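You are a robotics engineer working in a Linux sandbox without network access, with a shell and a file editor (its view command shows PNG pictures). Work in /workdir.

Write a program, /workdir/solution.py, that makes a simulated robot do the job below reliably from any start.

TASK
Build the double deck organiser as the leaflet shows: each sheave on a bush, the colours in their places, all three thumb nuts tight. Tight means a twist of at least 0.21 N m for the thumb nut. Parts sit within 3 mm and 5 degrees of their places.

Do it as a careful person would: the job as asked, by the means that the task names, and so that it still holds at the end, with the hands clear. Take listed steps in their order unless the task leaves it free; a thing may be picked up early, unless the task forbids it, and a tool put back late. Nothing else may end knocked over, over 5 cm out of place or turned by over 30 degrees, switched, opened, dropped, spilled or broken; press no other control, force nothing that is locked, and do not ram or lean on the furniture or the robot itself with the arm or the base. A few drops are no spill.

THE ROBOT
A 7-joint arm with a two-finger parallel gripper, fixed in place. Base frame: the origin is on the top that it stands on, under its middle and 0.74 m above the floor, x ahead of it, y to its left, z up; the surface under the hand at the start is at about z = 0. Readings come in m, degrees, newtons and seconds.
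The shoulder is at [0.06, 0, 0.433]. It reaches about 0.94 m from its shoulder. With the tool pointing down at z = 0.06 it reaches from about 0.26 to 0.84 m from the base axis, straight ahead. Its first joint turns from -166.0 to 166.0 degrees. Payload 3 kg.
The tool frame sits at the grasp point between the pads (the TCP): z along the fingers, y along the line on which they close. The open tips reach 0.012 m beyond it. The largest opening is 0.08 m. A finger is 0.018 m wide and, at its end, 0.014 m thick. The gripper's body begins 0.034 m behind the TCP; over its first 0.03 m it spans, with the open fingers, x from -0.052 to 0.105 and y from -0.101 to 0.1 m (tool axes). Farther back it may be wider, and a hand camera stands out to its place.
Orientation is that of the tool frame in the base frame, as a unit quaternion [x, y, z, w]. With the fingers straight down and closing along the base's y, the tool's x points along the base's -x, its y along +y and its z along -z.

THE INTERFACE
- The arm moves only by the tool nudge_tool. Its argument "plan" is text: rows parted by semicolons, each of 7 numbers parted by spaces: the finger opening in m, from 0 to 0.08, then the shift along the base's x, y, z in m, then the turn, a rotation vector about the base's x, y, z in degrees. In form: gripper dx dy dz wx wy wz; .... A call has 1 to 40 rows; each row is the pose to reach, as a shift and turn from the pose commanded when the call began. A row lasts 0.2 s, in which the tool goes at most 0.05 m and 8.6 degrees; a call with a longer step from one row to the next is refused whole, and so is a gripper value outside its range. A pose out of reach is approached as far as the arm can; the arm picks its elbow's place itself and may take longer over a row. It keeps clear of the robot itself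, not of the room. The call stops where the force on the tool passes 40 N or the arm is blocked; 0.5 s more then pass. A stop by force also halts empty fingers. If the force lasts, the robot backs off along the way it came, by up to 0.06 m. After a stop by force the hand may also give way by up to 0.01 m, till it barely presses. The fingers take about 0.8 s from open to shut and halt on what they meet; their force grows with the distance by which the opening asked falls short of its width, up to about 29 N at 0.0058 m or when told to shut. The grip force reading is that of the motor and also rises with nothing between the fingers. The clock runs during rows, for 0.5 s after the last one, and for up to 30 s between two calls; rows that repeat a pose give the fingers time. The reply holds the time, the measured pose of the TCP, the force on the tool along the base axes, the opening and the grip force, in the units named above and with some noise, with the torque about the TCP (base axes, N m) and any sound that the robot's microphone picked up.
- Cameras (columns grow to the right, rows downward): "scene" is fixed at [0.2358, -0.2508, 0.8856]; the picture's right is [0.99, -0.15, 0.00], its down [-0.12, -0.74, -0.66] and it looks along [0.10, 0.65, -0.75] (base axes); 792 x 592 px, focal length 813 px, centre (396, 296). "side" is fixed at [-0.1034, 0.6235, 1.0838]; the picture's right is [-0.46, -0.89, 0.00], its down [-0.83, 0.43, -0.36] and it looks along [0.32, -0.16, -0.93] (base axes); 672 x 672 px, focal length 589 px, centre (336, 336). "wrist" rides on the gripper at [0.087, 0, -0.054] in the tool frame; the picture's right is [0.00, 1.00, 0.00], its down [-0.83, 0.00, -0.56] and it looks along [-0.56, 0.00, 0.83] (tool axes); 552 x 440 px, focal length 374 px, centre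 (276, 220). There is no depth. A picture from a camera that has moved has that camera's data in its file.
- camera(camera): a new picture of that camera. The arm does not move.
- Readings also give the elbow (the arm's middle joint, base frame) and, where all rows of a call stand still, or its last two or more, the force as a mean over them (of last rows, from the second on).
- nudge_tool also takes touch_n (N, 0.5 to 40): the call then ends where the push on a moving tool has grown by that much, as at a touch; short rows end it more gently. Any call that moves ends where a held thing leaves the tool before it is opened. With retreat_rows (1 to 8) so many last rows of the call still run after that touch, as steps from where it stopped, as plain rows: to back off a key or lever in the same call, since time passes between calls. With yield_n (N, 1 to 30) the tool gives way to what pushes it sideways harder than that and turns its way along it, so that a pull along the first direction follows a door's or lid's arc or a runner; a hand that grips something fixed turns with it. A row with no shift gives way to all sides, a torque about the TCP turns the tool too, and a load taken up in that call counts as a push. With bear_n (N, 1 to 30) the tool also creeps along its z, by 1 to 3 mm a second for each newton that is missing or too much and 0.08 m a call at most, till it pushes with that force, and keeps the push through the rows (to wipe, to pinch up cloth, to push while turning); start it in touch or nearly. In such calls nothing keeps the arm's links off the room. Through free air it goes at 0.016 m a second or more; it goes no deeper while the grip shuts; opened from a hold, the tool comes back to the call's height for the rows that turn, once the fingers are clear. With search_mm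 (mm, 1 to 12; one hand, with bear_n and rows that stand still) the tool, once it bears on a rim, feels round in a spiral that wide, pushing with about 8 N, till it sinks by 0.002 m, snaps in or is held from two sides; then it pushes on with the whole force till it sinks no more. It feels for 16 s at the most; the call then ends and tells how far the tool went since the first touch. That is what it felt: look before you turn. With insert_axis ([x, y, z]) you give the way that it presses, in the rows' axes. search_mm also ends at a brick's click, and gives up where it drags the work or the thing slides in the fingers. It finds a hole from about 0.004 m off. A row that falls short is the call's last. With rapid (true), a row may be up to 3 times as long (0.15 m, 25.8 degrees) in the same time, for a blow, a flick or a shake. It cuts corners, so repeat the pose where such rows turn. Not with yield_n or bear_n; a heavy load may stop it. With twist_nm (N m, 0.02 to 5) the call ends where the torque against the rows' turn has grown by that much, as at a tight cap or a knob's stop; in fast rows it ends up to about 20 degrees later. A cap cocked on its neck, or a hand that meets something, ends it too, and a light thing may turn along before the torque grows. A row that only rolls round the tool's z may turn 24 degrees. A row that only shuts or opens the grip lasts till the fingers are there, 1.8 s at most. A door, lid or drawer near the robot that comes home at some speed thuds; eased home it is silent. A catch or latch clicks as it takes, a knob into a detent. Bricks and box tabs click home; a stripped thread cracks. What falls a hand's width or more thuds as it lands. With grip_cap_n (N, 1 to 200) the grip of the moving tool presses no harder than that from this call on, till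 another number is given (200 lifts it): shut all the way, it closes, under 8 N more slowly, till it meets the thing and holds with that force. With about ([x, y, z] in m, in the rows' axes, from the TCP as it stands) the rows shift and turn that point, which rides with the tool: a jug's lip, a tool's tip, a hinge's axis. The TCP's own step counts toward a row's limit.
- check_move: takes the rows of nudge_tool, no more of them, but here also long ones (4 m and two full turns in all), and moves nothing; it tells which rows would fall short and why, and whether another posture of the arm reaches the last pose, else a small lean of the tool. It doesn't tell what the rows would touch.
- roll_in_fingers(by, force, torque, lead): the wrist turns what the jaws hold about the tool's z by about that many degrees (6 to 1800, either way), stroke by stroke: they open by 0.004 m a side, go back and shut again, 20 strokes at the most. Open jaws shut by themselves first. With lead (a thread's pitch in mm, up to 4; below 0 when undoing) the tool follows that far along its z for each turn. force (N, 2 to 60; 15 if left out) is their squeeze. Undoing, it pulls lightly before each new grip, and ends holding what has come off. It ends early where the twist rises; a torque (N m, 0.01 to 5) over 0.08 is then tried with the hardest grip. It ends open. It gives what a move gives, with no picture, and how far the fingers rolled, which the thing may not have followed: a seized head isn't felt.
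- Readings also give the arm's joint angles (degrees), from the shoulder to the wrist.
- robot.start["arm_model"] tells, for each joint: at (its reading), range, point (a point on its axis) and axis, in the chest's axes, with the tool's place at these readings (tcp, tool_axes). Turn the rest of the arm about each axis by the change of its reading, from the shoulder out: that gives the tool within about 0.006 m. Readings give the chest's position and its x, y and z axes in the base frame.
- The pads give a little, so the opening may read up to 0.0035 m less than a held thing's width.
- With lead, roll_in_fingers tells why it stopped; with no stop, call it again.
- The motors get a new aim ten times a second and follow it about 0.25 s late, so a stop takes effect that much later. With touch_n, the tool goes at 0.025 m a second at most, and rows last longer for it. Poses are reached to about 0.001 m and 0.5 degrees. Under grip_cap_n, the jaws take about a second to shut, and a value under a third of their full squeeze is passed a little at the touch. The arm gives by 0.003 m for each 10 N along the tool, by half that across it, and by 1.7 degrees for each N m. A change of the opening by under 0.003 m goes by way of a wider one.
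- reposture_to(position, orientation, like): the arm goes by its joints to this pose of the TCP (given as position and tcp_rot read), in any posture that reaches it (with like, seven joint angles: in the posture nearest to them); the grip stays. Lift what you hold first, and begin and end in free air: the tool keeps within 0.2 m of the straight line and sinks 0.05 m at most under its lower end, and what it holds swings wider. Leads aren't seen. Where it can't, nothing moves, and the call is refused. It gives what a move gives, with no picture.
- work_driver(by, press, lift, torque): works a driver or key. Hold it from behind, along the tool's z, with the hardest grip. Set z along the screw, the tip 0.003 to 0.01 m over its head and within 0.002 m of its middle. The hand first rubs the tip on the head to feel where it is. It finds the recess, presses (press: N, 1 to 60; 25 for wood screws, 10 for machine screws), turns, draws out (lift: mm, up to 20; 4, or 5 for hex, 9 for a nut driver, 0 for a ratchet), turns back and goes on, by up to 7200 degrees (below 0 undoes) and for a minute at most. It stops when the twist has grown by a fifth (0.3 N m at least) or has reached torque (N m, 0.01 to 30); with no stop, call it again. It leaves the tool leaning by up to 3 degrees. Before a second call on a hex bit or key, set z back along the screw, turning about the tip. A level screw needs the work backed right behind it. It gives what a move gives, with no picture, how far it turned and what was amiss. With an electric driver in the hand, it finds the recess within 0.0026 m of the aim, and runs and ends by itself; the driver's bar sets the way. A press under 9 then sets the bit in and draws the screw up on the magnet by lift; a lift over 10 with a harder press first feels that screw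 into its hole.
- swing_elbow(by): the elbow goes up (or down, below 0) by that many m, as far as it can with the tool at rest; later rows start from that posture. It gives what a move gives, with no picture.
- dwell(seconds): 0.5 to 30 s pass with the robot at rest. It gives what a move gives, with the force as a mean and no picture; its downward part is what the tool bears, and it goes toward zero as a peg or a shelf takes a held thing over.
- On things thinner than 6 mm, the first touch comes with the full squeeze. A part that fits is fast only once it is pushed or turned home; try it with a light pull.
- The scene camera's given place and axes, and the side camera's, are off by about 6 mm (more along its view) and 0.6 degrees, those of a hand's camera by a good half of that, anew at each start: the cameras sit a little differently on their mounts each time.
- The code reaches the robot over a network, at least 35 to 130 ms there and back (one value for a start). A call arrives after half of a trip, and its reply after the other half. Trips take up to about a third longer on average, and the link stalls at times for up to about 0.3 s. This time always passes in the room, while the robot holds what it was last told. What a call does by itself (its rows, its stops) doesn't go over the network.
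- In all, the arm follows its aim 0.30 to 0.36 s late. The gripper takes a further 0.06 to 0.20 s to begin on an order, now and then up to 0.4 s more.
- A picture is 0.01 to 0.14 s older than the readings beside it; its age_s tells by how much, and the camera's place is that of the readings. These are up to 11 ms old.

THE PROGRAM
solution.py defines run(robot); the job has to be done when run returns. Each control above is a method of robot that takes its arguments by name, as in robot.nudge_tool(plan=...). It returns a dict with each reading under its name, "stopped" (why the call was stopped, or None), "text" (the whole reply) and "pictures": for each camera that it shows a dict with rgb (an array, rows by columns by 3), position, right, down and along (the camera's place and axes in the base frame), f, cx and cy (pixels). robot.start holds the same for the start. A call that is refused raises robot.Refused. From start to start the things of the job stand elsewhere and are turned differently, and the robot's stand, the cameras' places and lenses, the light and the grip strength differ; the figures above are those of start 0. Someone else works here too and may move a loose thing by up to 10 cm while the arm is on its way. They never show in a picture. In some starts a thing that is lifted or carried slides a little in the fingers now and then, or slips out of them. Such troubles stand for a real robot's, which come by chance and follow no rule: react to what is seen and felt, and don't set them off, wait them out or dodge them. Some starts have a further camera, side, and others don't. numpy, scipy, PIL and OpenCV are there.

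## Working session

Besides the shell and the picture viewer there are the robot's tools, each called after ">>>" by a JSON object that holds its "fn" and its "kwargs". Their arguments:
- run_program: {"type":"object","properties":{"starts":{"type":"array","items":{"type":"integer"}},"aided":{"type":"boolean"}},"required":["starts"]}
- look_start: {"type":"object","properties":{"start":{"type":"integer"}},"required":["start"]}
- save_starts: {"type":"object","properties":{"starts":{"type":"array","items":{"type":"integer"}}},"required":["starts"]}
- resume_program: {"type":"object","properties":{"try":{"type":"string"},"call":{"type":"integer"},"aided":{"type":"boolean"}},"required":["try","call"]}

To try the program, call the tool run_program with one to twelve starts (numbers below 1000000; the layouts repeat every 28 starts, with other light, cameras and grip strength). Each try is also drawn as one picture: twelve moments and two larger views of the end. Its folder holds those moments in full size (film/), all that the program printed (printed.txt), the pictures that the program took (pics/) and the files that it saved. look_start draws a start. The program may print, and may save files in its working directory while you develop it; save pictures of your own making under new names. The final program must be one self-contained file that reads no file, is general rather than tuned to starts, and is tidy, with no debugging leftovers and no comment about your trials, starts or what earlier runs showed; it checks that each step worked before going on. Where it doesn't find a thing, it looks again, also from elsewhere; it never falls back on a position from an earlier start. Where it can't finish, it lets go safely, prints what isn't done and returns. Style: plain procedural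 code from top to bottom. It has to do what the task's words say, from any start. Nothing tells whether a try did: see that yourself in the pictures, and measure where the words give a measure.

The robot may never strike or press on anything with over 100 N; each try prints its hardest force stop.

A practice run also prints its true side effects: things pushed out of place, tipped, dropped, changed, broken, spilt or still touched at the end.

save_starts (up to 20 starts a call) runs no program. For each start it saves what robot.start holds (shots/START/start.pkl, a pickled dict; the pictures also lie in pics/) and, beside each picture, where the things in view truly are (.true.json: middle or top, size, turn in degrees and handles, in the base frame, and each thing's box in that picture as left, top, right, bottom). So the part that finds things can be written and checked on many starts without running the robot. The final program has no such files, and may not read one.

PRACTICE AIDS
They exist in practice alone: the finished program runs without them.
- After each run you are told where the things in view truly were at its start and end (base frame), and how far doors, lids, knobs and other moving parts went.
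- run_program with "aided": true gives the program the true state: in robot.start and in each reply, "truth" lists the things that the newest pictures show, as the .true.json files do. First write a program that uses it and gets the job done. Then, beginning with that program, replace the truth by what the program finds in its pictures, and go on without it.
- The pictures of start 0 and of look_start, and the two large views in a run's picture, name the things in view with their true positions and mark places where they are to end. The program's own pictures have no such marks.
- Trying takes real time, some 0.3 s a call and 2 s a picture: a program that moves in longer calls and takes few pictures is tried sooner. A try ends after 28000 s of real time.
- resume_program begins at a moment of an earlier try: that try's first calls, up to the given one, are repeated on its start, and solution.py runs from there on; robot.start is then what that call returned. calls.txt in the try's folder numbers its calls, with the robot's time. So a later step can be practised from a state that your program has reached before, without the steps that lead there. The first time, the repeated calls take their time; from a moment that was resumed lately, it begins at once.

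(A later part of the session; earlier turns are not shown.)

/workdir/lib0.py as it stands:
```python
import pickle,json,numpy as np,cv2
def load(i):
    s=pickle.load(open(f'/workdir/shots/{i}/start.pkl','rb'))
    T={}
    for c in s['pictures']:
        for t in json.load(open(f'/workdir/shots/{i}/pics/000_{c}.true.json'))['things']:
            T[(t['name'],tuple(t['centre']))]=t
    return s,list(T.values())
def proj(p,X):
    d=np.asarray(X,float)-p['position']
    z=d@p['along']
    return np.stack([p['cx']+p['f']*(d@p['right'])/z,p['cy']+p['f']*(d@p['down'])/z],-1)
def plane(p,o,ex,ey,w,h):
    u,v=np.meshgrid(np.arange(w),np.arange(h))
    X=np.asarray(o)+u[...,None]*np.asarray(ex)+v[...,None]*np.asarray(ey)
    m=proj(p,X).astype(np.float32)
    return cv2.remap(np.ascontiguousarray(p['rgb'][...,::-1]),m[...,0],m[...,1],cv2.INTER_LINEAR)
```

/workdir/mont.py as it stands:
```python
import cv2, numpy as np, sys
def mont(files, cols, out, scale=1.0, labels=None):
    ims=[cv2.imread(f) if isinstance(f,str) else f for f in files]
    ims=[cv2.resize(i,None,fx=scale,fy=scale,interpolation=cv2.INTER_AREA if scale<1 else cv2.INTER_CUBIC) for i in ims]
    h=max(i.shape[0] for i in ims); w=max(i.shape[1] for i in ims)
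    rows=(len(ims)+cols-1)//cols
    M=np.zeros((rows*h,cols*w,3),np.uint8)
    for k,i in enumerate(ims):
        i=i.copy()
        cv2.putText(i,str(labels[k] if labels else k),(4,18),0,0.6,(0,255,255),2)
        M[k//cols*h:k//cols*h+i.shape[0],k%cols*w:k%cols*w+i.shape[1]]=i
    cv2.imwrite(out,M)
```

>>> {"fn": "run_program", "kwargs": {"starts": [0,1,3,7,13,19], "aided": true}}

```text
start 0: the program ran to its end; ended at 41 s after 32 calls; force stops 0; side effects: none; picture: runs/006_start0/film.png
truly, at the start (base frame, m): axle bush middle [0.061, 0.574, 0.008], turned 21.0 degrees; red sheave middle [0.236, 0.342, 0.007], turned -104.0 degrees; axle bush middle [0.335, 0.692, 0.008], turned -141.0 degrees; white sheave middle [0.529, 0.153, 0.007], turned 35.0 degrees; axle bush middle [0.436, 0.439, 0.008], turned 156.0 degrees; green sheave middle [0.065, 0.437, 0.007], turned 167.0 degrees; middle plate middle [0.19, 0.501, 0.017], turned -90.0 degrees; axle bush middle [0.39, 0.678, 0.008], turned 3.0 degrees; yellow sheave middle [0.226, 0.195, 0.007], turned -13.0 degrees; axle bush middle [0.205, 0.664, 0.008], turned 20.0 degrees; blue sheave middle [0.337, 0.225, 0.007], turned 124.0 degrees; axle bush middle [0.396, 0.627, 0.008], turned -69.0 degrees; black sheave middle [0.14, 0.304, 0.007], turned -123.0 degrees; cover plate middle [0.264, 0.5, 0.017], turned -90.0 degrees; thumb nut middle [0.284, 0.668, 0.008], turned 70.0 degrees; thumb nut middle [0.413, 0.251, 0.008], turned -103.0 degrees
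truly, at the end (base frame, m): axle bush middle [0.061, 0.574, 0.008], turned 21.0 degrees; red sheave middle [0.236, 0.342, 0.007], turned -104.0 degrees; axle bush middle [0.335, 0.692, 0.008], turned -141.0 degrees; white sheave middle [0.529, 0.153, 0.007], turned 35.0 degrees; axle bush middle [0.436, 0.439, 0.008], turned 156.0 degrees; green sheave middle [0.065, 0.437, 0.007], turned 167.0 degrees; middle plate middle [0.19, 0.501, 0.017], turned -90.0 degrees; axle bush middle [0.39, 0.678, 0.008], turned 3.0 degrees; yellow sheave middle [0.226, 0.195, 0.007], turned -13.0 degrees; axle bush middle [0.205, 0.664, 0.008], turned 20.0 degrees; blue sheave middle [0.337, 0.225, 0.007], turned 124.0 degrees; axle bush middle [0.396, 0.627, 0.008], turned -69.0 degrees; black sheave middle [0.14, 0.304, 0.007], turned -123.0 degrees; cover plate middle [0.264, 0.5, 0.017], turned -90.0 degrees; thumb nut middle [0.284, 0.668, 0.008], turned 70.0 degrees; thumb nut middle [0.413, 0.251, 0.008], turned -103.0 degrees
go [0.214  0.5007 0.38  ] 3.0 [0.2138, 0.4992, 0.3804] [48.8, -1.0, 24.0, 127.6, 0.7, 53.4, 72.9] None {"joints allow a turn about the tool's z of": [40.0, -280.0]}
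go [0.2647 0.55   0.38  ] 5.8 [0.266, 0.5506, 0.3804] [43.2, 16.7, 21.7, 105.3, 17.6, 70.6, 58.1] None {"joints allow a turn about the tool's z of": [60.0, -310.0]}
go [0.2613 0.3    0.38  ] 8.9 [0.2615, 0.3002, 0.3782] [33.0, -19.2, 13.7, 145.1, 23.1, 73.4, 35.3] None {"joints allow a turn about the tool's z of": [90.0, -250.0]}
go [0.1147 0.552  0.38  ] 12.2 [0.113, 0.551, 0.3813] [46.5, 8.0, 32.1, 118.2, 22.9, 61.8, 67.0] None {"joints allow a turn about the tool's z of": [50.0, -330.0]}
go [0.1427 0.4016 0.38  ] 14.6 [0.1421, 0.4019, 0.3785] [45.4, -16.1, 23.1, 142.5, 32.1, 66.3, 51.1] None {"joints allow a turn about the tool's z of": [70.0, -260.0]}
go [0.362  0.3487 0.3   ] 17.5 [0.3638, 0.3496, 0.3014] [30.8, -2.7, 18.2, 143.1, 2.0, 39.8, 48.1] None {"joints allow a turn about the tool's z of": [70.0, -250.0]}
go [0.364  0.4986 0.25  ] 20.0 [0.3617, 0.4995, 0.247] [39.6, 21.9, 19.5, 120.0, -11.8, 39.7, 67.8] None {"joints allow a turn about the tool's z of": [60.0, -310.0]}
go [0.3737 0.4785 0.15  ] 22.3 [0.3749, 0.4792, 0.152] [40.6, 32.4, 15.1, 120.6, -16.6, 29.0, 68.8] None {"joints allow a turn about the tool's z of": [100.0, -310.0]}
go [0.3737 0.4785 0.16  ] 25.2 [0.3741, 0.4784, 0.161] [31.9, 32.8, 23.6, 120.7, -25.0, 31.2, 29.5] None {"joints allow a turn about the tool's z of": [140.0, -260.0]}
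go [0.3737 0.4785 0.16  ] 28.1 [0.3745, 0.4779, 0.1594] [23.8, 35.5, 31.5, 119.8, -33.0, 33.7, -10.3] None {"joints allow a turn about the tool's z of": [190.0, -220.0]}
go [0.3737 0.4785 0.2   ] 30.4 [0.3732, 0.4786, 0.1996] [31.9, 36.2, 30.5, 106.2, -30.4, 64.1, -10.3] None {"joints allow a turn about the tool's z of": [140.0, -210.0]}
go [0.3737 0.4785 0.2   ] 34.5 [0.3729, 0.4781, 0.2004] [29.4, 31.8, 24.8, 113.0, 3.8, 50.1, 50.1] None {"joints allow a turn about the tool's z of": [80.0, -300.0]}
go [0.3737 0.4785 0.16  ] 37.5 [0.3747, 0.4786, 0.1606] [50.4, 30.0, 5.9, 121.8, -6.3, 28.1, 106.7] None {"joints allow a turn about the tool's z of": [50.0, -350.0]}
go [0.3737 0.4785 0.16  ] 40.4 [0.3733, 0.4785, 0.1605] [99.4, 40.0, -41.5, 118.9, 44.0, 37.7, 118.7] None {"joints allow a turn about the tool's z of": [10.0, -360.0]}

start 1: the program ran to its end; ended at 39 s after 32 calls; force stops 0; side effects: none; picture: runs/006_start1/film.png
truly, at the start (base frame, m): axle bush middle [0.03, 0.427, 0.008], turned -16.0 degrees; red sheave middle [0.085, 0.32, 0.007], turned 130.0 degrees; axle bush middle [0.124, 0.539, 0.008], turned -1.0 degrees; white sheave middle [0.246, 0.279, 0.007], turned 9.0 degrees; axle bush middle [0.414, 0.254, 0.008], turned 2.0 degrees; green sheave middle [0.17, 0.244, 0.007], turned -68.0 degrees; middle plate middle [0.188, 0.425, 0.017], turned -90.0 degrees; axle bush middle [0.021, 0.545, 0.008], turned -73.0 degrees; yellow sheave middle [0.272, 0.158, 0.007], turned -90.0 degrees; axle bush middle [0.09, 0.404, 0.008], turned -51.0 degrees; blue sheave middle [0.321, 0.243, 0.007], turned 14.0 degrees; axle bush middle [0.27, 0.55, 0.008], turned 123.0 degrees; black sheave middle [0.531, 0.132, 0.007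], turned 81.0 degrees; cover plate middle [0.262, 0.425, 0.017], turned -90.0 degrees; thumb nut middle [0.395, 0.644, 0.008], turned -132.0 degrees; thumb nut middle [0.092, 0.676, 0.008], turned 96.0 degrees
truly, at the end (base frame, m): axle bush middle [0.03, 0.427, 0.008], turned -16.0 degrees; red sheave middle [0.085, 0.32, 0.007], turned 130.0 degrees; axle bush middle [0.124, 0.539, 0.008], turned -1.0 degrees; white sheave middle [0.246, 0.279, 0.007], turned 9.0 degrees; axle bush middle [0.414, 0.254, 0.008], turned 2.0 degrees; green sheave middle [0.17, 0.244, 0.007], turned -68.0 degrees; middle plate middle [0.188, 0.425, 0.017], turned -90.0 degrees; axle bush middle [0.021, 0.545, 0.008], turned -73.0 degrees; yellow sheave middle [0.272, 0.158, 0.007], turned -90.0 degrees; axle bush middle [0.09, 0.404, 0.008], turned -51.0 degrees; blue sheave middle [0.321, 0.243, 0.007], turned 14.0 degrees; axle bush middle [0.27, 0.55, 0.008], turned 123.0 degrees; black sheave middle [0.531, 0.132, 0.007], turned 81.0 degrees; cover plate middle [0.262, 0.425, 0.017], turned -90.0 degrees; thumb nut middle [0.395, 0.644, 0.008], turned -132.0 degrees; thumb nut middle [0.092, 0.676, 0.008], turned 96.0 degrees
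go [0.212 0.425 0.38 ] 2.0 [0.2083, 0.425, 0.379] [69.4, -12.9, 1.4, 141.2, 0.4, 51.7, 70.5] None {"joints allow a turn about the tool's z of": [50.0, -320.0]}
go [0.262 0.475 0.38 ] 4.7 [0.2663, 0.4758, 0.3811] [65.6, 5.2, -6.3, 119.0, 23.2, 70.7, 48.8] None {"joints allow a turn about the tool's z of": [70.0, -250.0]}
go [0.262 0.225 0.38 ] 7.8 [0.2571, 0.2257, 0.3793] [55.3, -30.0, -15.3, 154.0, 9.5, 74.2, 38.9] None {"joints allow a turn about the tool's z of": [90.0, -310.0]}
go [0.112 0.475 0.38 ] 11.0 [0.115, 0.4739, 0.3806] [70.3, -5.0, 5.2, 132.4, 27.9, 62.0, 60.2] None {"joints allow a turn about the tool's z of": [60.0, -270.0]}
go [0.142 0.325 0.38 ] 13.5 [0.1442, 0.3265, 0.3807] [67.2, -27.6, -2.7, 153.9, 23.3, 66.8, 52.9] None {"joints allow a turn about the tool's z of": [70.0, -330.0]}
go [0.362 0.275 0.3  ] 16.3 [0.364, 0.2738, 0.3005] [50.7, -11.3, -9.1, 153.1, -2.5, 38.3, 43.6] None {"joints allow a turn about the tool's z of": [80.0, -290.0]}
go [0.362 0.425 0.25 ] 18.8 [0.36, 0.4224, 0.2505] [56.4, 11.4, -1.7, 134.0, 0.6, 34.5, 54.6] None {"joints allow a turn about the tool's z of": [70.0, -270.0]}
go [0.372 0.405 0.15 ] 21.0 [0.3712, 0.4062, 0.15] [56.5, 25.0, -3.4, 133.6, 3.3, 21.8, 50.2] None {"joints allow a turn about the tool's z of": [110.0, -300.0]}
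go [0.372 0.405 0.16 ] 23.9 [0.3719, 0.4057, 0.1585] [45.7, 23.7, 6.0, 134.2, -5.7, 22.3, 11.5] None {"joints allow a turn about the tool's z of": [150.0, -260.0]}
go [0.372 0.405 0.16 ] 26.7 [0.3722, 0.4047, 0.1599] [35.8, 24.2, 14.7, 133.9, -15.2, 23.3, -26.9] None {"joints allow a turn about the tool's z of": [200.0, -210.0]}
go [0.372 0.405 0.2  ] 29.0 [0.3707, 0.4042, 0.201] [43.7, 23.4, 12.0, 122.2, -20.2, 53.4, -20.0] None {"joints allow a turn about the tool's z of": [190.0, -210.0]}
go [0.372 0.405 0.2  ] 33.0 [0.3734, 0.4059, 0.1988] [40.4, 22.4, 8.2, 124.7, 16.0, 47.4, 36.0] None {"joints allow a turn about the tool's z of": [90.0, -290.0]}
go [0.372 0.405 0.16 ] 36.1 [0.3705, 0.405, 0.1606] [61.8, 23.4, -8.2, 134.3, 8.7, 22.8, 91.4] None {"joints allow a turn about the tool's z of": [60.0, -350.0]}
go [0.372 0.405 0.16 ] 39.0 [0.3741, 0.4042, 0.1593] [87.4, 28.3, -31.5, 132.4, 33.3, 26.8, 118.8] None {"joints allow a turn about the tool's z of": [20.0, -360.0]}

start 3: the program ran to its end; ended at 40 s after 32 calls; force stops 0; side effects: none; picture: runs/006_start3/film.png
truly, at the start (base frame, m): axle bush middle [0.662, 0.295, 0.008], turned 115.0 degrees; red sheave middle [0.37, 0.004, 0.007], turned -155.0 degrees; axle bush middle [0.55, 0.307, 0.008], turned -52.0 degrees; white sheave middle [0.457, -0.139, 0.007], turned 38.0 degrees; axle bush middle [0.654, 0.166, 0.008], turned -13.0 degrees; green sheave middle [0.245, 0.146, 0.007], turned 156.0 degrees; middle plate middle [0.438, 0.16, 0.017], turned -126.0 degrees; axle bush middle [0.707, 0.264, 0.008], turned -168.0 degrees; yellow sheave middle [0.275, -0.029, 0.007], turned 11.0 degrees; axle bush middle [0.604, 0.302, 0.008], turned -26.0 degrees; blue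 sheave middle [0.361, -0.125, 0.007], turned -108.0 degrees; axle bush middle [0.728, 0.205, 0.008], turned 170.0 degrees; black sheave middle [0.29, 0.081, 0.007], turned -125.0 degrees; cover plate middle [0.498, 0.117, 0.017], turned -126.0 degrees; thumb nut middle [0.473, 0.424, 0.008], turned -49.0 degrees; thumb nut middle [0.435, 0.265, 0.008], turned 41.0 degrees
truly, at the end (base frame, m): axle bush middle [0.662, 0.295, 0.008], turned 115.0 degrees; red sheave middle [0.37, 0.004, 0.007], turned -155.0 degrees; axle bush middle [0.55, 0.307, 0.008], turned -52.0 degrees; white sheave middle [0.457, -0.139, 0.007], turned 38.0 degrees; axle bush middle [0.654, 0.166, 0.008], turned -13.0 degrees; green sheave middle [0.245, 0.146, 0.007], turned 156.0 degrees; middle plate middle [0.438, 0.16, 0.017], turned -126.0 degrees; axle bush middle [0.707, 0.264, 0.008], turned -168.0 degrees; yellow sheave middle [0.275, -0.029, 0.007], turned 11.0 degrees; axle bush middle [0.604, 0.302, 0.008], turned -26.0 degrees; blue sheave middle [0.361, -0.125, 0.007], turned -108.0 degrees; axle bush middle [0.728, 0.205, 0.008], turned 170.0 degrees; black sheave middle [0.29, 0.081, 0.007], turned -125.0 degrees; cover plate middle [0.498, 0.117, 0.017], turned -126.0 degrees; thumb nut middle [0.473, 0.424, 0.008], turned -49.0 degrees; thumb nut middle [0.435, 0.265, 0.008], turned 41.0 degrees
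go [0.4574 0.1461 0.38  ] 2.6 [0.4574, 0.1486, 0.3779] [4.1, -18.2, 16.2, 145.9, 6.1, 51.7, 51.4] None {"joints allow a turn about the tool's z of": [70.0, -270.0]}
go [0.5271 0.1576 0.38  ] 5.3 [0.5268, 0.157, 0.3822] [2.2, 3.5, 9.8, 120.4, 18.6, 74.5, 39.7] None {"joints allow a turn about the tool's z of": [80.0, -240.0]}
go [ 0.3815 -0.0456  0.38  ] 8.4 [0.3835, -0.0473, 0.38] [-9.8, -20.9, -3.5, 146.2, 8.2, 77.8, 19.3] None {"joints allow a turn about the tool's z of": [110.0, -290.0]}
go [0.4052 0.245  0.38  ] 11.7 [0.405, 0.2444, 0.3776] [8.2, -11.4, 17.9, 138.3, 27.5, 68.0, 46.9] None {"joints allow a turn about the tool's z of": [70.0, -260.0]}
go [0.3422 0.1056 0.38  ] 14.1 [0.3431, 0.1047, 0.3804] [1.9, -30.1, 7.6, 154.4, 21.3, 75.8, 34.4] None {"joints allow a turn about the tool's z of": [130.0, -310.0]}
go [ 0.4919 -0.0632  0.3   ] 17.1 [0.4917, -0.0635, 0.2992] [-11.0, -6.8, 2.6, 148.5, 0.7, 37.9, 26.6] None {"joints allow a turn about the tool's z of": [90.0, -240.0]}
go [0.5793 0.0587 0.25  ] 19.6 [0.5781, 0.0609, 0.2551] [-2.9, 11.7, 9.4, 132.7, -3.5, 36.2, 44.8] None {"joints allow a turn about the tool's z of": [80.0, -290.0]}
go [0.5758 0.0367 0.15  ] 21.8 [0.5739, 0.0378, 0.1485] [-2.6, 25.6, 5.9, 133.2, -7.1, 21.2, 45.0] None {"joints allow a turn about the tool's z of": [120.0, -290.0]}
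go [0.5758 0.0367 0.16  ] 24.7 [0.577, 0.0349, 0.1582] [-12.9, 25.3, 14.9, 132.3, -15.1, 24.1, 5.3] None {"joints allow a turn about the tool's z of": [170.0, -250.0]}
go [0.5758 0.0367 0.16  ] 27.7 [0.5759, 0.036, 0.1605] [-23.3, 26.6, 24.4, 132.1, -25.8, 25.5, -32.2] None {"joints allow a turn about the tool's z of": [210.0, -200.0]}
go [0.5758 0.0367 0.2   ] 29.9 [0.5765, 0.0376, 0.1992] [-13.4, 25.0, 21.6, 122.0, -29.5, 53.0, -25.1] None {"joints allow a turn about the tool's z of": [150.0, -200.0]}
go [0.5758 0.0367 0.2   ] 34.0 [0.5743, 0.0368, 0.2017] [-14.2, 24.2, 15.4, 121.8, 6.5, 51.3, 31.3] None {"joints allow a turn about the tool's z of": [90.0, -280.0]}
go [0.5758 0.0367 0.16  ] 37.0 [0.5766, 0.0365, 0.1596] [2.1, 24.0, 1.7, 133.2, -0.9, 22.5, 85.1] None {"joints allow a turn about the tool's z of": [80.0, -340.0]}
go [0.5758 0.0367 0.16  ] 39.9 [0.5756, 0.0368, 0.161] [21.5, 24.8, -15.5, 132.7, 15.3, 24.3, 119.2] None {"joints allow a turn about the tool's z of": [30.0, -360.0]}

start 7: the program ran to its end; ended at 42 s after 32 calls; force stops 0; side effects: none; picture: runs/006_start7/film.png
truly, at the start (base frame, m): axle bush middle [-0.013, -0.602, 0.008], turned -20.0 degrees; red sheave middle [-0.16, -0.429, 0.007], turned -47.0 degrees; axle bush middle [0.019, -0.38, 0.008], turned -142.0 degrees; white sheave middle [0.116, -0.251, 0.007], turned -127.0 degrees; axle bush middle [0.061, -0.516, 0.008], turned 178.0 degrees; green sheave middle [0.052, -0.299, 0.007], turned 137.0 degrees; middle plate middle [0.168, -0.433, 0.017], turned 135.0 degrees; axle bush middle [0.263, -0.511, 0.008], turned -136.0 degrees; yellow sheave middle [-0.087, -0.366, 0.007], turned 39.0 degrees; axle bush middle [0.239, -0.692, 0.008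], turned 122.0 degrees; blue sheave middle [-0.048, -0.437, 0.007], turned -45.0 degrees; axle bush middle [0.415, -0.566, 0.008], turned 146.0 degrees; black sheave middle [0.292, -0.417, 0.007], turned 167.0 degrees; cover plate middle [0.115, -0.486, 0.017], turned 135.0 degrees; thumb nut middle [0.212, -0.354, 0.008], turned -108.0 degrees; thumb nut middle [0.34, -0.591, 0.008], turned -68.0 degrees
truly, at the end (base frame, m): axle bush middle [-0.013, -0.602, 0.008], turned -20.0 degrees; red sheave middle [-0.16, -0.429, 0.007], turned -47.0 degrees; axle bush middle [0.019, -0.38, 0.008], turned -142.0 degrees; white sheave middle [0.116, -0.251, 0.007], turned -127.0 degrees; axle bush middle [0.061, -0.516, 0.008], turned 178.0 degrees; green sheave middle [0.052, -0.299, 0.007], turned 137.0 degrees; middle plate middle [0.168, -0.433, 0.017], turned 135.0 degrees; axle bush middle [0.263, -0.511, 0.008], turned -136.0 degrees; yellow sheave middle [-0.087, -0.366, 0.007], turned 39.0 degrees; axle bush middle [0.239, -0.692, 0.008], turned 122.0 degrees; blue sheave middle [-0.048, -0.437, 0.007], turned -45.0 degrees; axle bush middle [0.415, -0.566, 0.008], turned 146.0 degrees; black sheave middle [0.292, -0.417, 0.007], turned 167.0 degrees; cover plate middle [0.115, -0.486, 0.017], turned 135.0 degrees; thumb nut middle [0.212, -0.354, 0.008], turned -108.0 degrees; thumb nut middle [0.34, -0.591, 0.008], turned -68.0 degrees
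go [ 0.1504 -0.4506  0.38  ] 5.0 [0.1506, -0.4505, 0.3803] [-116.0, -14.1, 36.6, 139.1, 10.4, 52.9, 48.2] None {"joints allow a turn about the tool's z of": [100.0, -260.0]}
go [ 0.1504 -0.5214  0.38  ] 7.6 [0.1501, -0.5228, 0.3798] [-117.2, 11.0, 32.3, 113.2, 14.1, 74.2, 44.9] None {"joints allow a turn about the tool's z of": [70.0, -300.0]}
go [-0.0264 -0.3446  0.38  ] 10.7 [-0.0276, -0.3455, 0.3797] [-131.2, -17.1, 20.7, 141.5, 15.5, 78.4, 16.0] None {"joints allow a turn about the tool's z of": [110.0, -230.0]}
go [ 0.2564 -0.4153  0.38  ] 13.9 [0.2593, -0.4118, 0.379] [-115.2, -7.1, 42.1, 131.9, 28.4, 68.9, 47.1] None {"joints allow a turn about the tool's z of": [70.0, -250.0]}
go [ 0.1291 -0.3304  0.38  ] 16.3 [0.1273, -0.3313, 0.382] [-119.7, -26.6, 30.0, 147.8, 29.2, 78.3, 28.5] None {"joints allow a turn about the tool's z of": [110.0, -250.0]}
go [-0.0618 -0.4506  0.3   ] 19.1 [-0.0618, -0.4496, 0.2998] [-132.9, -2.3, 27.9, 142.7, 1.9, 39.5, 28.4] None {"joints allow a turn about the tool's z of": [90.0, -230.0]}
go [ 0.0443 -0.5567  0.25  ] 21.6 [0.0442, -0.5588, 0.2509] [-122.9, 19.8, 31.2, 125.1, -15.9, 38.6, 54.4] None {"joints allow a turn about the tool's z of": [70.0, -290.0]}
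go [ 0.0231 -0.5496  0.15  ] 23.8 [0.0222, -0.5482, 0.148] [-119.2, 31.9, 23.1, 125.1, -27.2, 27.6, 60.2] None {"joints allow a turn about the tool's z of": [120.0, -290.0]}
go [ 0.0231 -0.5496  0.16  ] 26.6 [0.0241, -0.5496, 0.1603] [-128.4, 33.1, 32.5, 124.3, -34.2, 31.8, 19.9] None {"joints allow a turn about the tool's z of": [160.0, -250.0]}
go [ 0.0231 -0.5496  0.16  ] 29.4 [0.0228, -0.5493, 0.1598] [-136.1, 36.5, 39.9, 123.5, -42.4, 34.6, -20.3] None {"joints allow a turn about the tool's z of": [210.0, -200.0]}
go [ 0.0231 -0.5496  0.2   ] 31.6 [0.0242, -0.5496, 0.2011] [-126.9, 34.6, 39.4, 113.5, -40.6, 61.6, -18.1] None {"joints allow a turn about the tool's z of": [150.0, -200.0]}
go [ 0.0231 -0.5496  0.2   ] 35.7 [0.0226, -0.5502, 0.1989] [-129.5, 33.4, 34.0, 114.1, -7.3, 53.6, 42.5] None {"joints allow a turn about the tool's z of": [90.0, -280.0]}
go [ 0.0231 -0.5496  0.16  ] 38.7 [0.0234, -0.5502, 0.1604] [-109.8, 28.6, 14.7, 125.8, -15.1, 27.2, 96.6] None {"joints allow a turn about the tool's z of": [70.0, -340.0]}
go [ 0.0231 -0.5496  0.16  ] 41.5 [0.0231, -0.549, 0.1596] [-75.6, 28.9, -16.7, 125.8, 17.8, 27.5, 118.6] None {"joints allow a turn about the tool's z of": [30.0, -360.0]}

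start 13: the program ran to its end; ended at 42 s after 32 calls; force stops 0; side effects: none; picture: runs/006_start13/film.png
truly, at the start (base frame, m): axle bush middle [0.535, -0.35, 0.008], turned 24.0 degrees; red sheave middle [0.495, -0.226, 0.007], turned 89.0 degrees; axle bush middle [0.564, -0.013, 0.008], turned 150.0 degrees; white sheave middle [0.191, -0.366, 0.007], turned -148.0 degrees; axle bush middle [0.517, -0.062, 0.008], turned 107.0 degrees; green sheave middle [0.368, -0.013, 0.007], turned -57.0 degrees; middle plate middle [0.299, -0.131, 0.017], turned -173.0 degrees; axle bush middle [0.511, -0.003, 0.008], turned -124.0 degrees; yellow sheave middle [0.142, -0.257, 0.007], turned -166.0 degrees; axle bush middle [0.61, -0.187, 0.008], turned 115.0 degrees; blue sheave middle [0.161, -0.068, 0.007], turned 177.0 degrees; axle bush middle [0.332, -0.382, 0.008], turned -169.0 degrees; black sheave middle [0.265, -0.006, 0.007], turned 72.0 degrees; cover plate middle [0.308, -0.204, 0.017], turned -173.0 degrees; thumb nut middle [0.57, -0.303, 0.008], turned 104.0 degrees; thumb nut middle [0.515, -0.16, 0.008], turned 82.0 degrees
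truly, at the end (base frame, m): axle bush middle [0.535, -0.35, 0.008], turned 24.0 degrees; red sheave middle [0.495, -0.226, 0.007], turned 89.0 degrees; axle bush middle [0.564, -0.013, 0.008], turned 150.0 degrees; white sheave middle [0.191, -0.366, 0.007], turned -148.0 degrees; axle bush middle [0.517, -0.062, 0.008], turned 107.0 degrees; green sheave middle [0.368, -0.013, 0.007], turned -57.0 degrees; middle plate middle [0.299, -0.131, 0.017], turned -173.0 degrees; axle bush middle [0.511, -0.003, 0.008], turned -124.0 degrees; yellow sheave middle [0.142, -0.257, 0.007], turned -166.0 degrees; axle bush middle [0.61, -0.187, 0.008], turned 115.0 degrees; blue sheave middle [0.161, -0.068, 0.007], turned 177.0 degrees; axle bush middle [0.332, -0.382, 0.008], turned -169.0 degrees; black sheave middle [0.265, -0.006, 0.007], turned 72.0 degrees; cover plate middle [0.308, -0.204, 0.017], turned -173.0 degrees; thumb nut middle [0.57, -0.303, 0.008], turned 104.0 degrees; thumb nut middle [0.515, -0.16, 0.008], turned 82.0 degrees
go [ 0.3019 -0.1544  0.38  ] 3.8 [0.3023, -0.1542, 0.3793] [-59.7, -51.6, 28.2, 166.0, 24.2, 64.3, 30.6] None {"joints allow a turn about the tool's z of": [120.0, -310.0]}
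go [ 0.3576 -0.1979  0.38  ] 6.6 [0.3575, -0.1984, 0.3807] [-65.9, -19.8, 23.0, 143.9, 23.2, 76.4, 27.6] None {"joints allow a turn about the tool's z of": [130.0, -240.0]}
go [ 0.1095 -0.2285  0.38  ] 9.8 [0.1097, -0.2293, 0.3804] [-81.2, -38.1, 1.8, 159.2, 2.6, 83.8, 2.2] None {"joints allow a turn about the tool's z of": [180.0, -270.0]}
go [ 0.3393 -0.049   0.38  ] 13.1 [0.3391, -0.0473, 0.3798] [-56.4, -44.1, 31.1, 159.4, 39.5, 82.8, 33.6] None {"joints allow a turn about the tool's z of": [120.0, -320.0]}
go [ 0.1941 -0.0971  0.38  ] 15.7 [0.194, -0.0981, 0.3792] [-65.1, -61.3, 12.9, 170.8, 20.1, 94.3, 18.9] None {"joints allow a turn about the tool's z of": [50.0, 0.0]}
go [ 0.1714 -0.3216  0.3   ] 18.8 [0.1715, -0.3203, 0.3012] [-80.2, -24.6, 10.9, 165.3, 6.7, 39.0, 7.4] None {"joints allow a turn about the tool's z of": [150.0, -260.0]}
go [ 0.3202 -0.3032  0.25  ] 21.3 [0.3201, -0.3042, 0.251] [-72.3, -5.4, 23.7, 156.3, 4.8, 28.4, 30.0] None {"joints allow a turn about the tool's z of": [90.0, -240.0]}
go [ 0.3016 -0.3156  0.15  ] 23.6 [0.3018, -0.315, 0.1483] [-73.1, 15.5, 15.7, 154.5, -21.7, 11.3, 46.3] None {"joints allow a turn about the tool's z of": [140.0, -290.0]}
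go [ 0.3016 -0.3156  0.16  ] 26.6 [0.3011, -0.3164, 0.1601] [-84.7, 14.2, 26.3, 154.4, -25.7, 14.5, 3.9] None {"joints allow a turn about the tool's z of": [180.0, -240.0]}
go [ 0.3016 -0.3156  0.16  ] 29.5 [0.302, -0.3155, 0.1601] [-94.4, 16.0, 34.4, 153.5, -35.2, 16.1, -34.2] None {"joints allow a turn about the tool's z of": [230.0, -200.0]}
go [ 0.3016 -0.3156  0.2   ] 31.8 [0.3018, -0.3146, 0.2007] [-85.9, 9.5, 36.5, 147.4, -34.5, 41.9, -26.8] None {"joints allow a turn about the tool's z of": [150.0, -200.0]}
go [ 0.3016 -0.3156  0.2   ] 36.0 [0.3011, -0.3167, 0.1992] [-88.3, 11.4, 31.7, 144.3, 4.3, 44.0, 23.3] None {"joints allow a turn about the tool's z of": [100.0, -280.0]}
go [ 0.3016 -0.3156  0.16  ] 39.1 [0.3018, -0.3148, 0.1601] [-70.3, 12.6, 14.5, 155.5, -14.2, 12.4, 85.7] None {"joints allow a turn about the tool's z of": [90.0, -330.0]}
go [ 0.3016 -0.3156  0.16  ] 42.0 [0.3017, -0.3158, 0.1599] [-49.8, 12.2, -2.3, 155.4, 1.7, 12.6, 119.3] None {"joints allow a turn about the tool's z of": [50.0, -360.0]}

start 19: the program ran to its end; ended at 41 s after 32 calls; force stops 0; side effects: none; picture: runs/006_start19/film.png
truly, at the start (base frame, m): axle bush middle [0.567, 0.407, 0.008], turned 11.0 degrees; red sheave middle [0.339, 0.042, 0.007], turned 124.0 degrees; axle bush middle [0.588, -0.031, 0.008], turned 8.0 degrees; white sheave middle [0.466, -0.253, 0.007], turned 71.0 degrees; axle bush middle [0.396, 0.384, 0.008], turned -156.0 degrees; green sheave middle [0.348, 0.269, 0.007], turned -76.0 degrees; middle plate middle [0.459, 0.184, 0.017], turned -133.0 degrees; axle bush middle [0.446, 0.332, 0.008], turned 13.0 degrees; yellow sheave middle [0.369, -0.103, 0.007], turned -126.0 degrees; axle bush middle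 [0.565, 0.261, 0.008], turned 116.0 degrees; blue sheave middle [0.428, -0.153, 0.007], turned 68.0 degrees; axle bush middle [0.674, 0.166, 0.008], turned -15.0 degrees; black sheave middle [0.25, 0.093, 0.007], turned 151.0 degrees; cover plate middle [0.513, 0.133, 0.017], turned -133.0 degrees; thumb nut middle [0.713, 0.203, 0.008], turned -91.0 degrees; thumb nut middle [0.748, 0.133, 0.008], turned 147.0 degrees
truly, at the end (base frame, m): axle bush middle [0.567, 0.407, 0.008], turned 11.0 degrees; red sheave middle [0.339, 0.042, 0.007], turned 124.0 degrees; axle bush middle [0.588, -0.031, 0.008], turned 8.0 degrees; white sheave middle [0.466, -0.253, 0.007], turned 71.0 degrees; axle bush middle [0.396, 0.384, 0.008], turned -156.0 degrees; green sheave middle [0.348, 0.269, 0.007], turned -76.0 degrees; middle plate middle [0.459, 0.184, 0.017], turned -133.0 degrees; axle bush middle [0.446, 0.332, 0.008], turned 13.0 degrees; yellow sheave middle [0.369, -0.103, 0.007], turned -126.0 degrees; axle bush middle [0.565, 0.261, 0.008], turned 116.0 degrees; blue sheave middle [0.428, -0.153, 0.007], turned 68.0 degrees; axle bush middle [0.674, 0.166, 0.008], turned -15.0 degrees; black sheave middle [0.25, 0.093, 0.007], turned 151.0 degrees; cover plate middle [0.513, 0.133, 0.017], turned -133.0 degrees; thumb nut middle [0.713, 0.203, 0.008], turned -91.0 degrees; thumb nut middle [0.748, 0.133, 0.008], turned 147.0 degrees
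go [0.4766 0.1673 0.38  ] 2.8 [0.4771, 0.1672, 0.38] [19.8, -13.1, 2.0, 141.3, 0.5, 51.9, 64.9] None {"joints allow a turn about the tool's z of": [60.0, -280.0]}
go [0.5473 0.1694 0.38  ] 5.5 [0.5473, 0.1682, 0.3795] [17.1, 5.5, -5.0, 118.6, 22.0, 71.7, 45.1] None {"joints allow a turn about the tool's z of": [70.0, -250.0]}
go [ 0.3757 -0.0124  0.38  ] 8.6 [0.3755, -0.0105, 0.3792] [4.9, -25.3, -14.2, 150.1, 8.9, 75.4, 33.0] None {"joints allow a turn about the tool's z of": [90.0, -300.0]}
go [0.4383 0.2723 0.38  ] 11.9 [0.4399, 0.2721, 0.3816] [23.2, -5.4, 4.1, 132.4, 26.7, 64.6, 56.4] None {"joints allow a turn about the tool's z of": [60.0, -260.0]}
go [0.3571 0.1427 0.38  ] 14.4 [0.3548, 0.1435, 0.3785] [16.9, -28.0, -1.7, 154.1, 21.7, 68.7, 48.4] None {"joints allow a turn about the tool's z of": [80.0, -320.0]}
go [ 0.4827 -0.0447  0.3   ] 17.4 [0.4839, -0.0461, 0.3032] [1.8, -8.8, -8.2, 149.9, -1.9, 38.9, 38.5] None {"joints allow a turn about the tool's z of": [80.0, -250.0]}
go [0.5857 0.0643 0.25  ] 19.9 [0.585, 0.0657, 0.2475] [8.8, 13.4, -1.6, 131.5, 0.8, 35.1, 49.9] None {"joints allow a turn about the tool's z of": [70.0, -300.0]}
go [0.5792 0.0429 0.15  ] 22.2 [0.5798, 0.0421, 0.1491] [8.7, 26.1, -3.6, 131.9, 3.7, 22.0, 45.0] None {"joints allow a turn about the tool's z of": [110.0, -300.0]}
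go [0.5792 0.0429 0.16  ] 25.1 [0.579, 0.0427, 0.1614] [-1.0, 24.2, 5.1, 132.5, -5.0, 23.4, 6.7] None {"joints allow a turn about the tool's z of": [160.0, -250.0]}
go [0.5792 0.0429 0.16  ] 27.9 [0.5787, 0.0425, 0.1599] [-10.2, 25.1, 13.3, 132.1, -14.0, 24.1, -31.8] None {"joints allow a turn about the tool's z of": [200.0, -210.0]}
go [0.5792 0.0429 0.2   ] 30.2 [0.5791, 0.0427, 0.1995] [-1.3, 24.6, 9.5, 120.4, -20.4, 53.3, -24.2] None {"joints allow a turn about the tool's z of": [150.0, -210.0]}
go [0.5792 0.0429 0.2   ] 34.3 [0.5798, 0.0435, 0.2008] [-2.8, 23.6, 4.2, 121.9, 15.6, 50.1, 33.0] None {"joints allow a turn about the tool's z of": [90.0, -290.0]}
go [0.5792 0.0429 0.16  ] 37.3 [0.5782, 0.043, 0.1604] [15.5, 24.6, -9.6, 132.5, 10.9, 23.4, 85.3] None {"joints allow a turn about the tool's z of": [70.0, -340.0]}
go [0.5792 0.0429 0.16  ] 40.2 [0.5805, 0.0432, 0.1597] [33.9, 27.9, -26.3, 130.7, 27.7, 26.9, 118.1] None {"joints allow a turn about the tool's z of": [20.0, -360.0]}
```

```bash
cd /workdir; ls runs; for d in runs/00[6-9]* runs/01*; do echo $d; cut -c1-330 $d/printed.txt | sed "s/joints allow a turn about the tool's z of/J/" | grep -v "None {\"J\": \[[-0-9., ]*\]}$"; done
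```

```text
003_start3
004_start0
005_start0
006_start0
006_start1
006_start13
006_start19
006_start3
006_start7
runs/006_start0
runs/006_start1
runs/006_start13
runs/006_start19
runs/006_start3
runs/006_start7
runs/01*cut: 'runs/01*/printed.txt': No such file or directory
```

```bash
cd /workdir; cat > lib1.py <<'E'
import pickle,numpy as np,cv2
from lib0 import proj,plane
def wpics(d,cam='wrist'):
    L=pickle.load(open(f'/workdir/runs/{d}/log.pkl','rb'))
    out=[]
    for r,c in L:
        if cam in c['pictures']:
            p=dict(c['pictures'][cam]); p['read']=r; p['truth']=c.get('truth'); out.append(p)
    return out
def bgr(p): return np.ascontiguousarray(p['rgb'][...,::-1])
E
python3 -c "
from mont import *; from lib1 import *
P=wpics('006_start13'); mont([bgr(p) for p in P[:12]],4,'v/a.png',0.85)
P=wpics('006_start7'); mont([bgr(p) for p in P[:12]],4,'v/b.png',0.85)
mont([bgr(wpics(d,c)[1]) for d in ['006_start13','006_start7','006_start19'] for c in ['scene','side']],3,'v/c.png',0.8)
"
```

```text
(no output)
```

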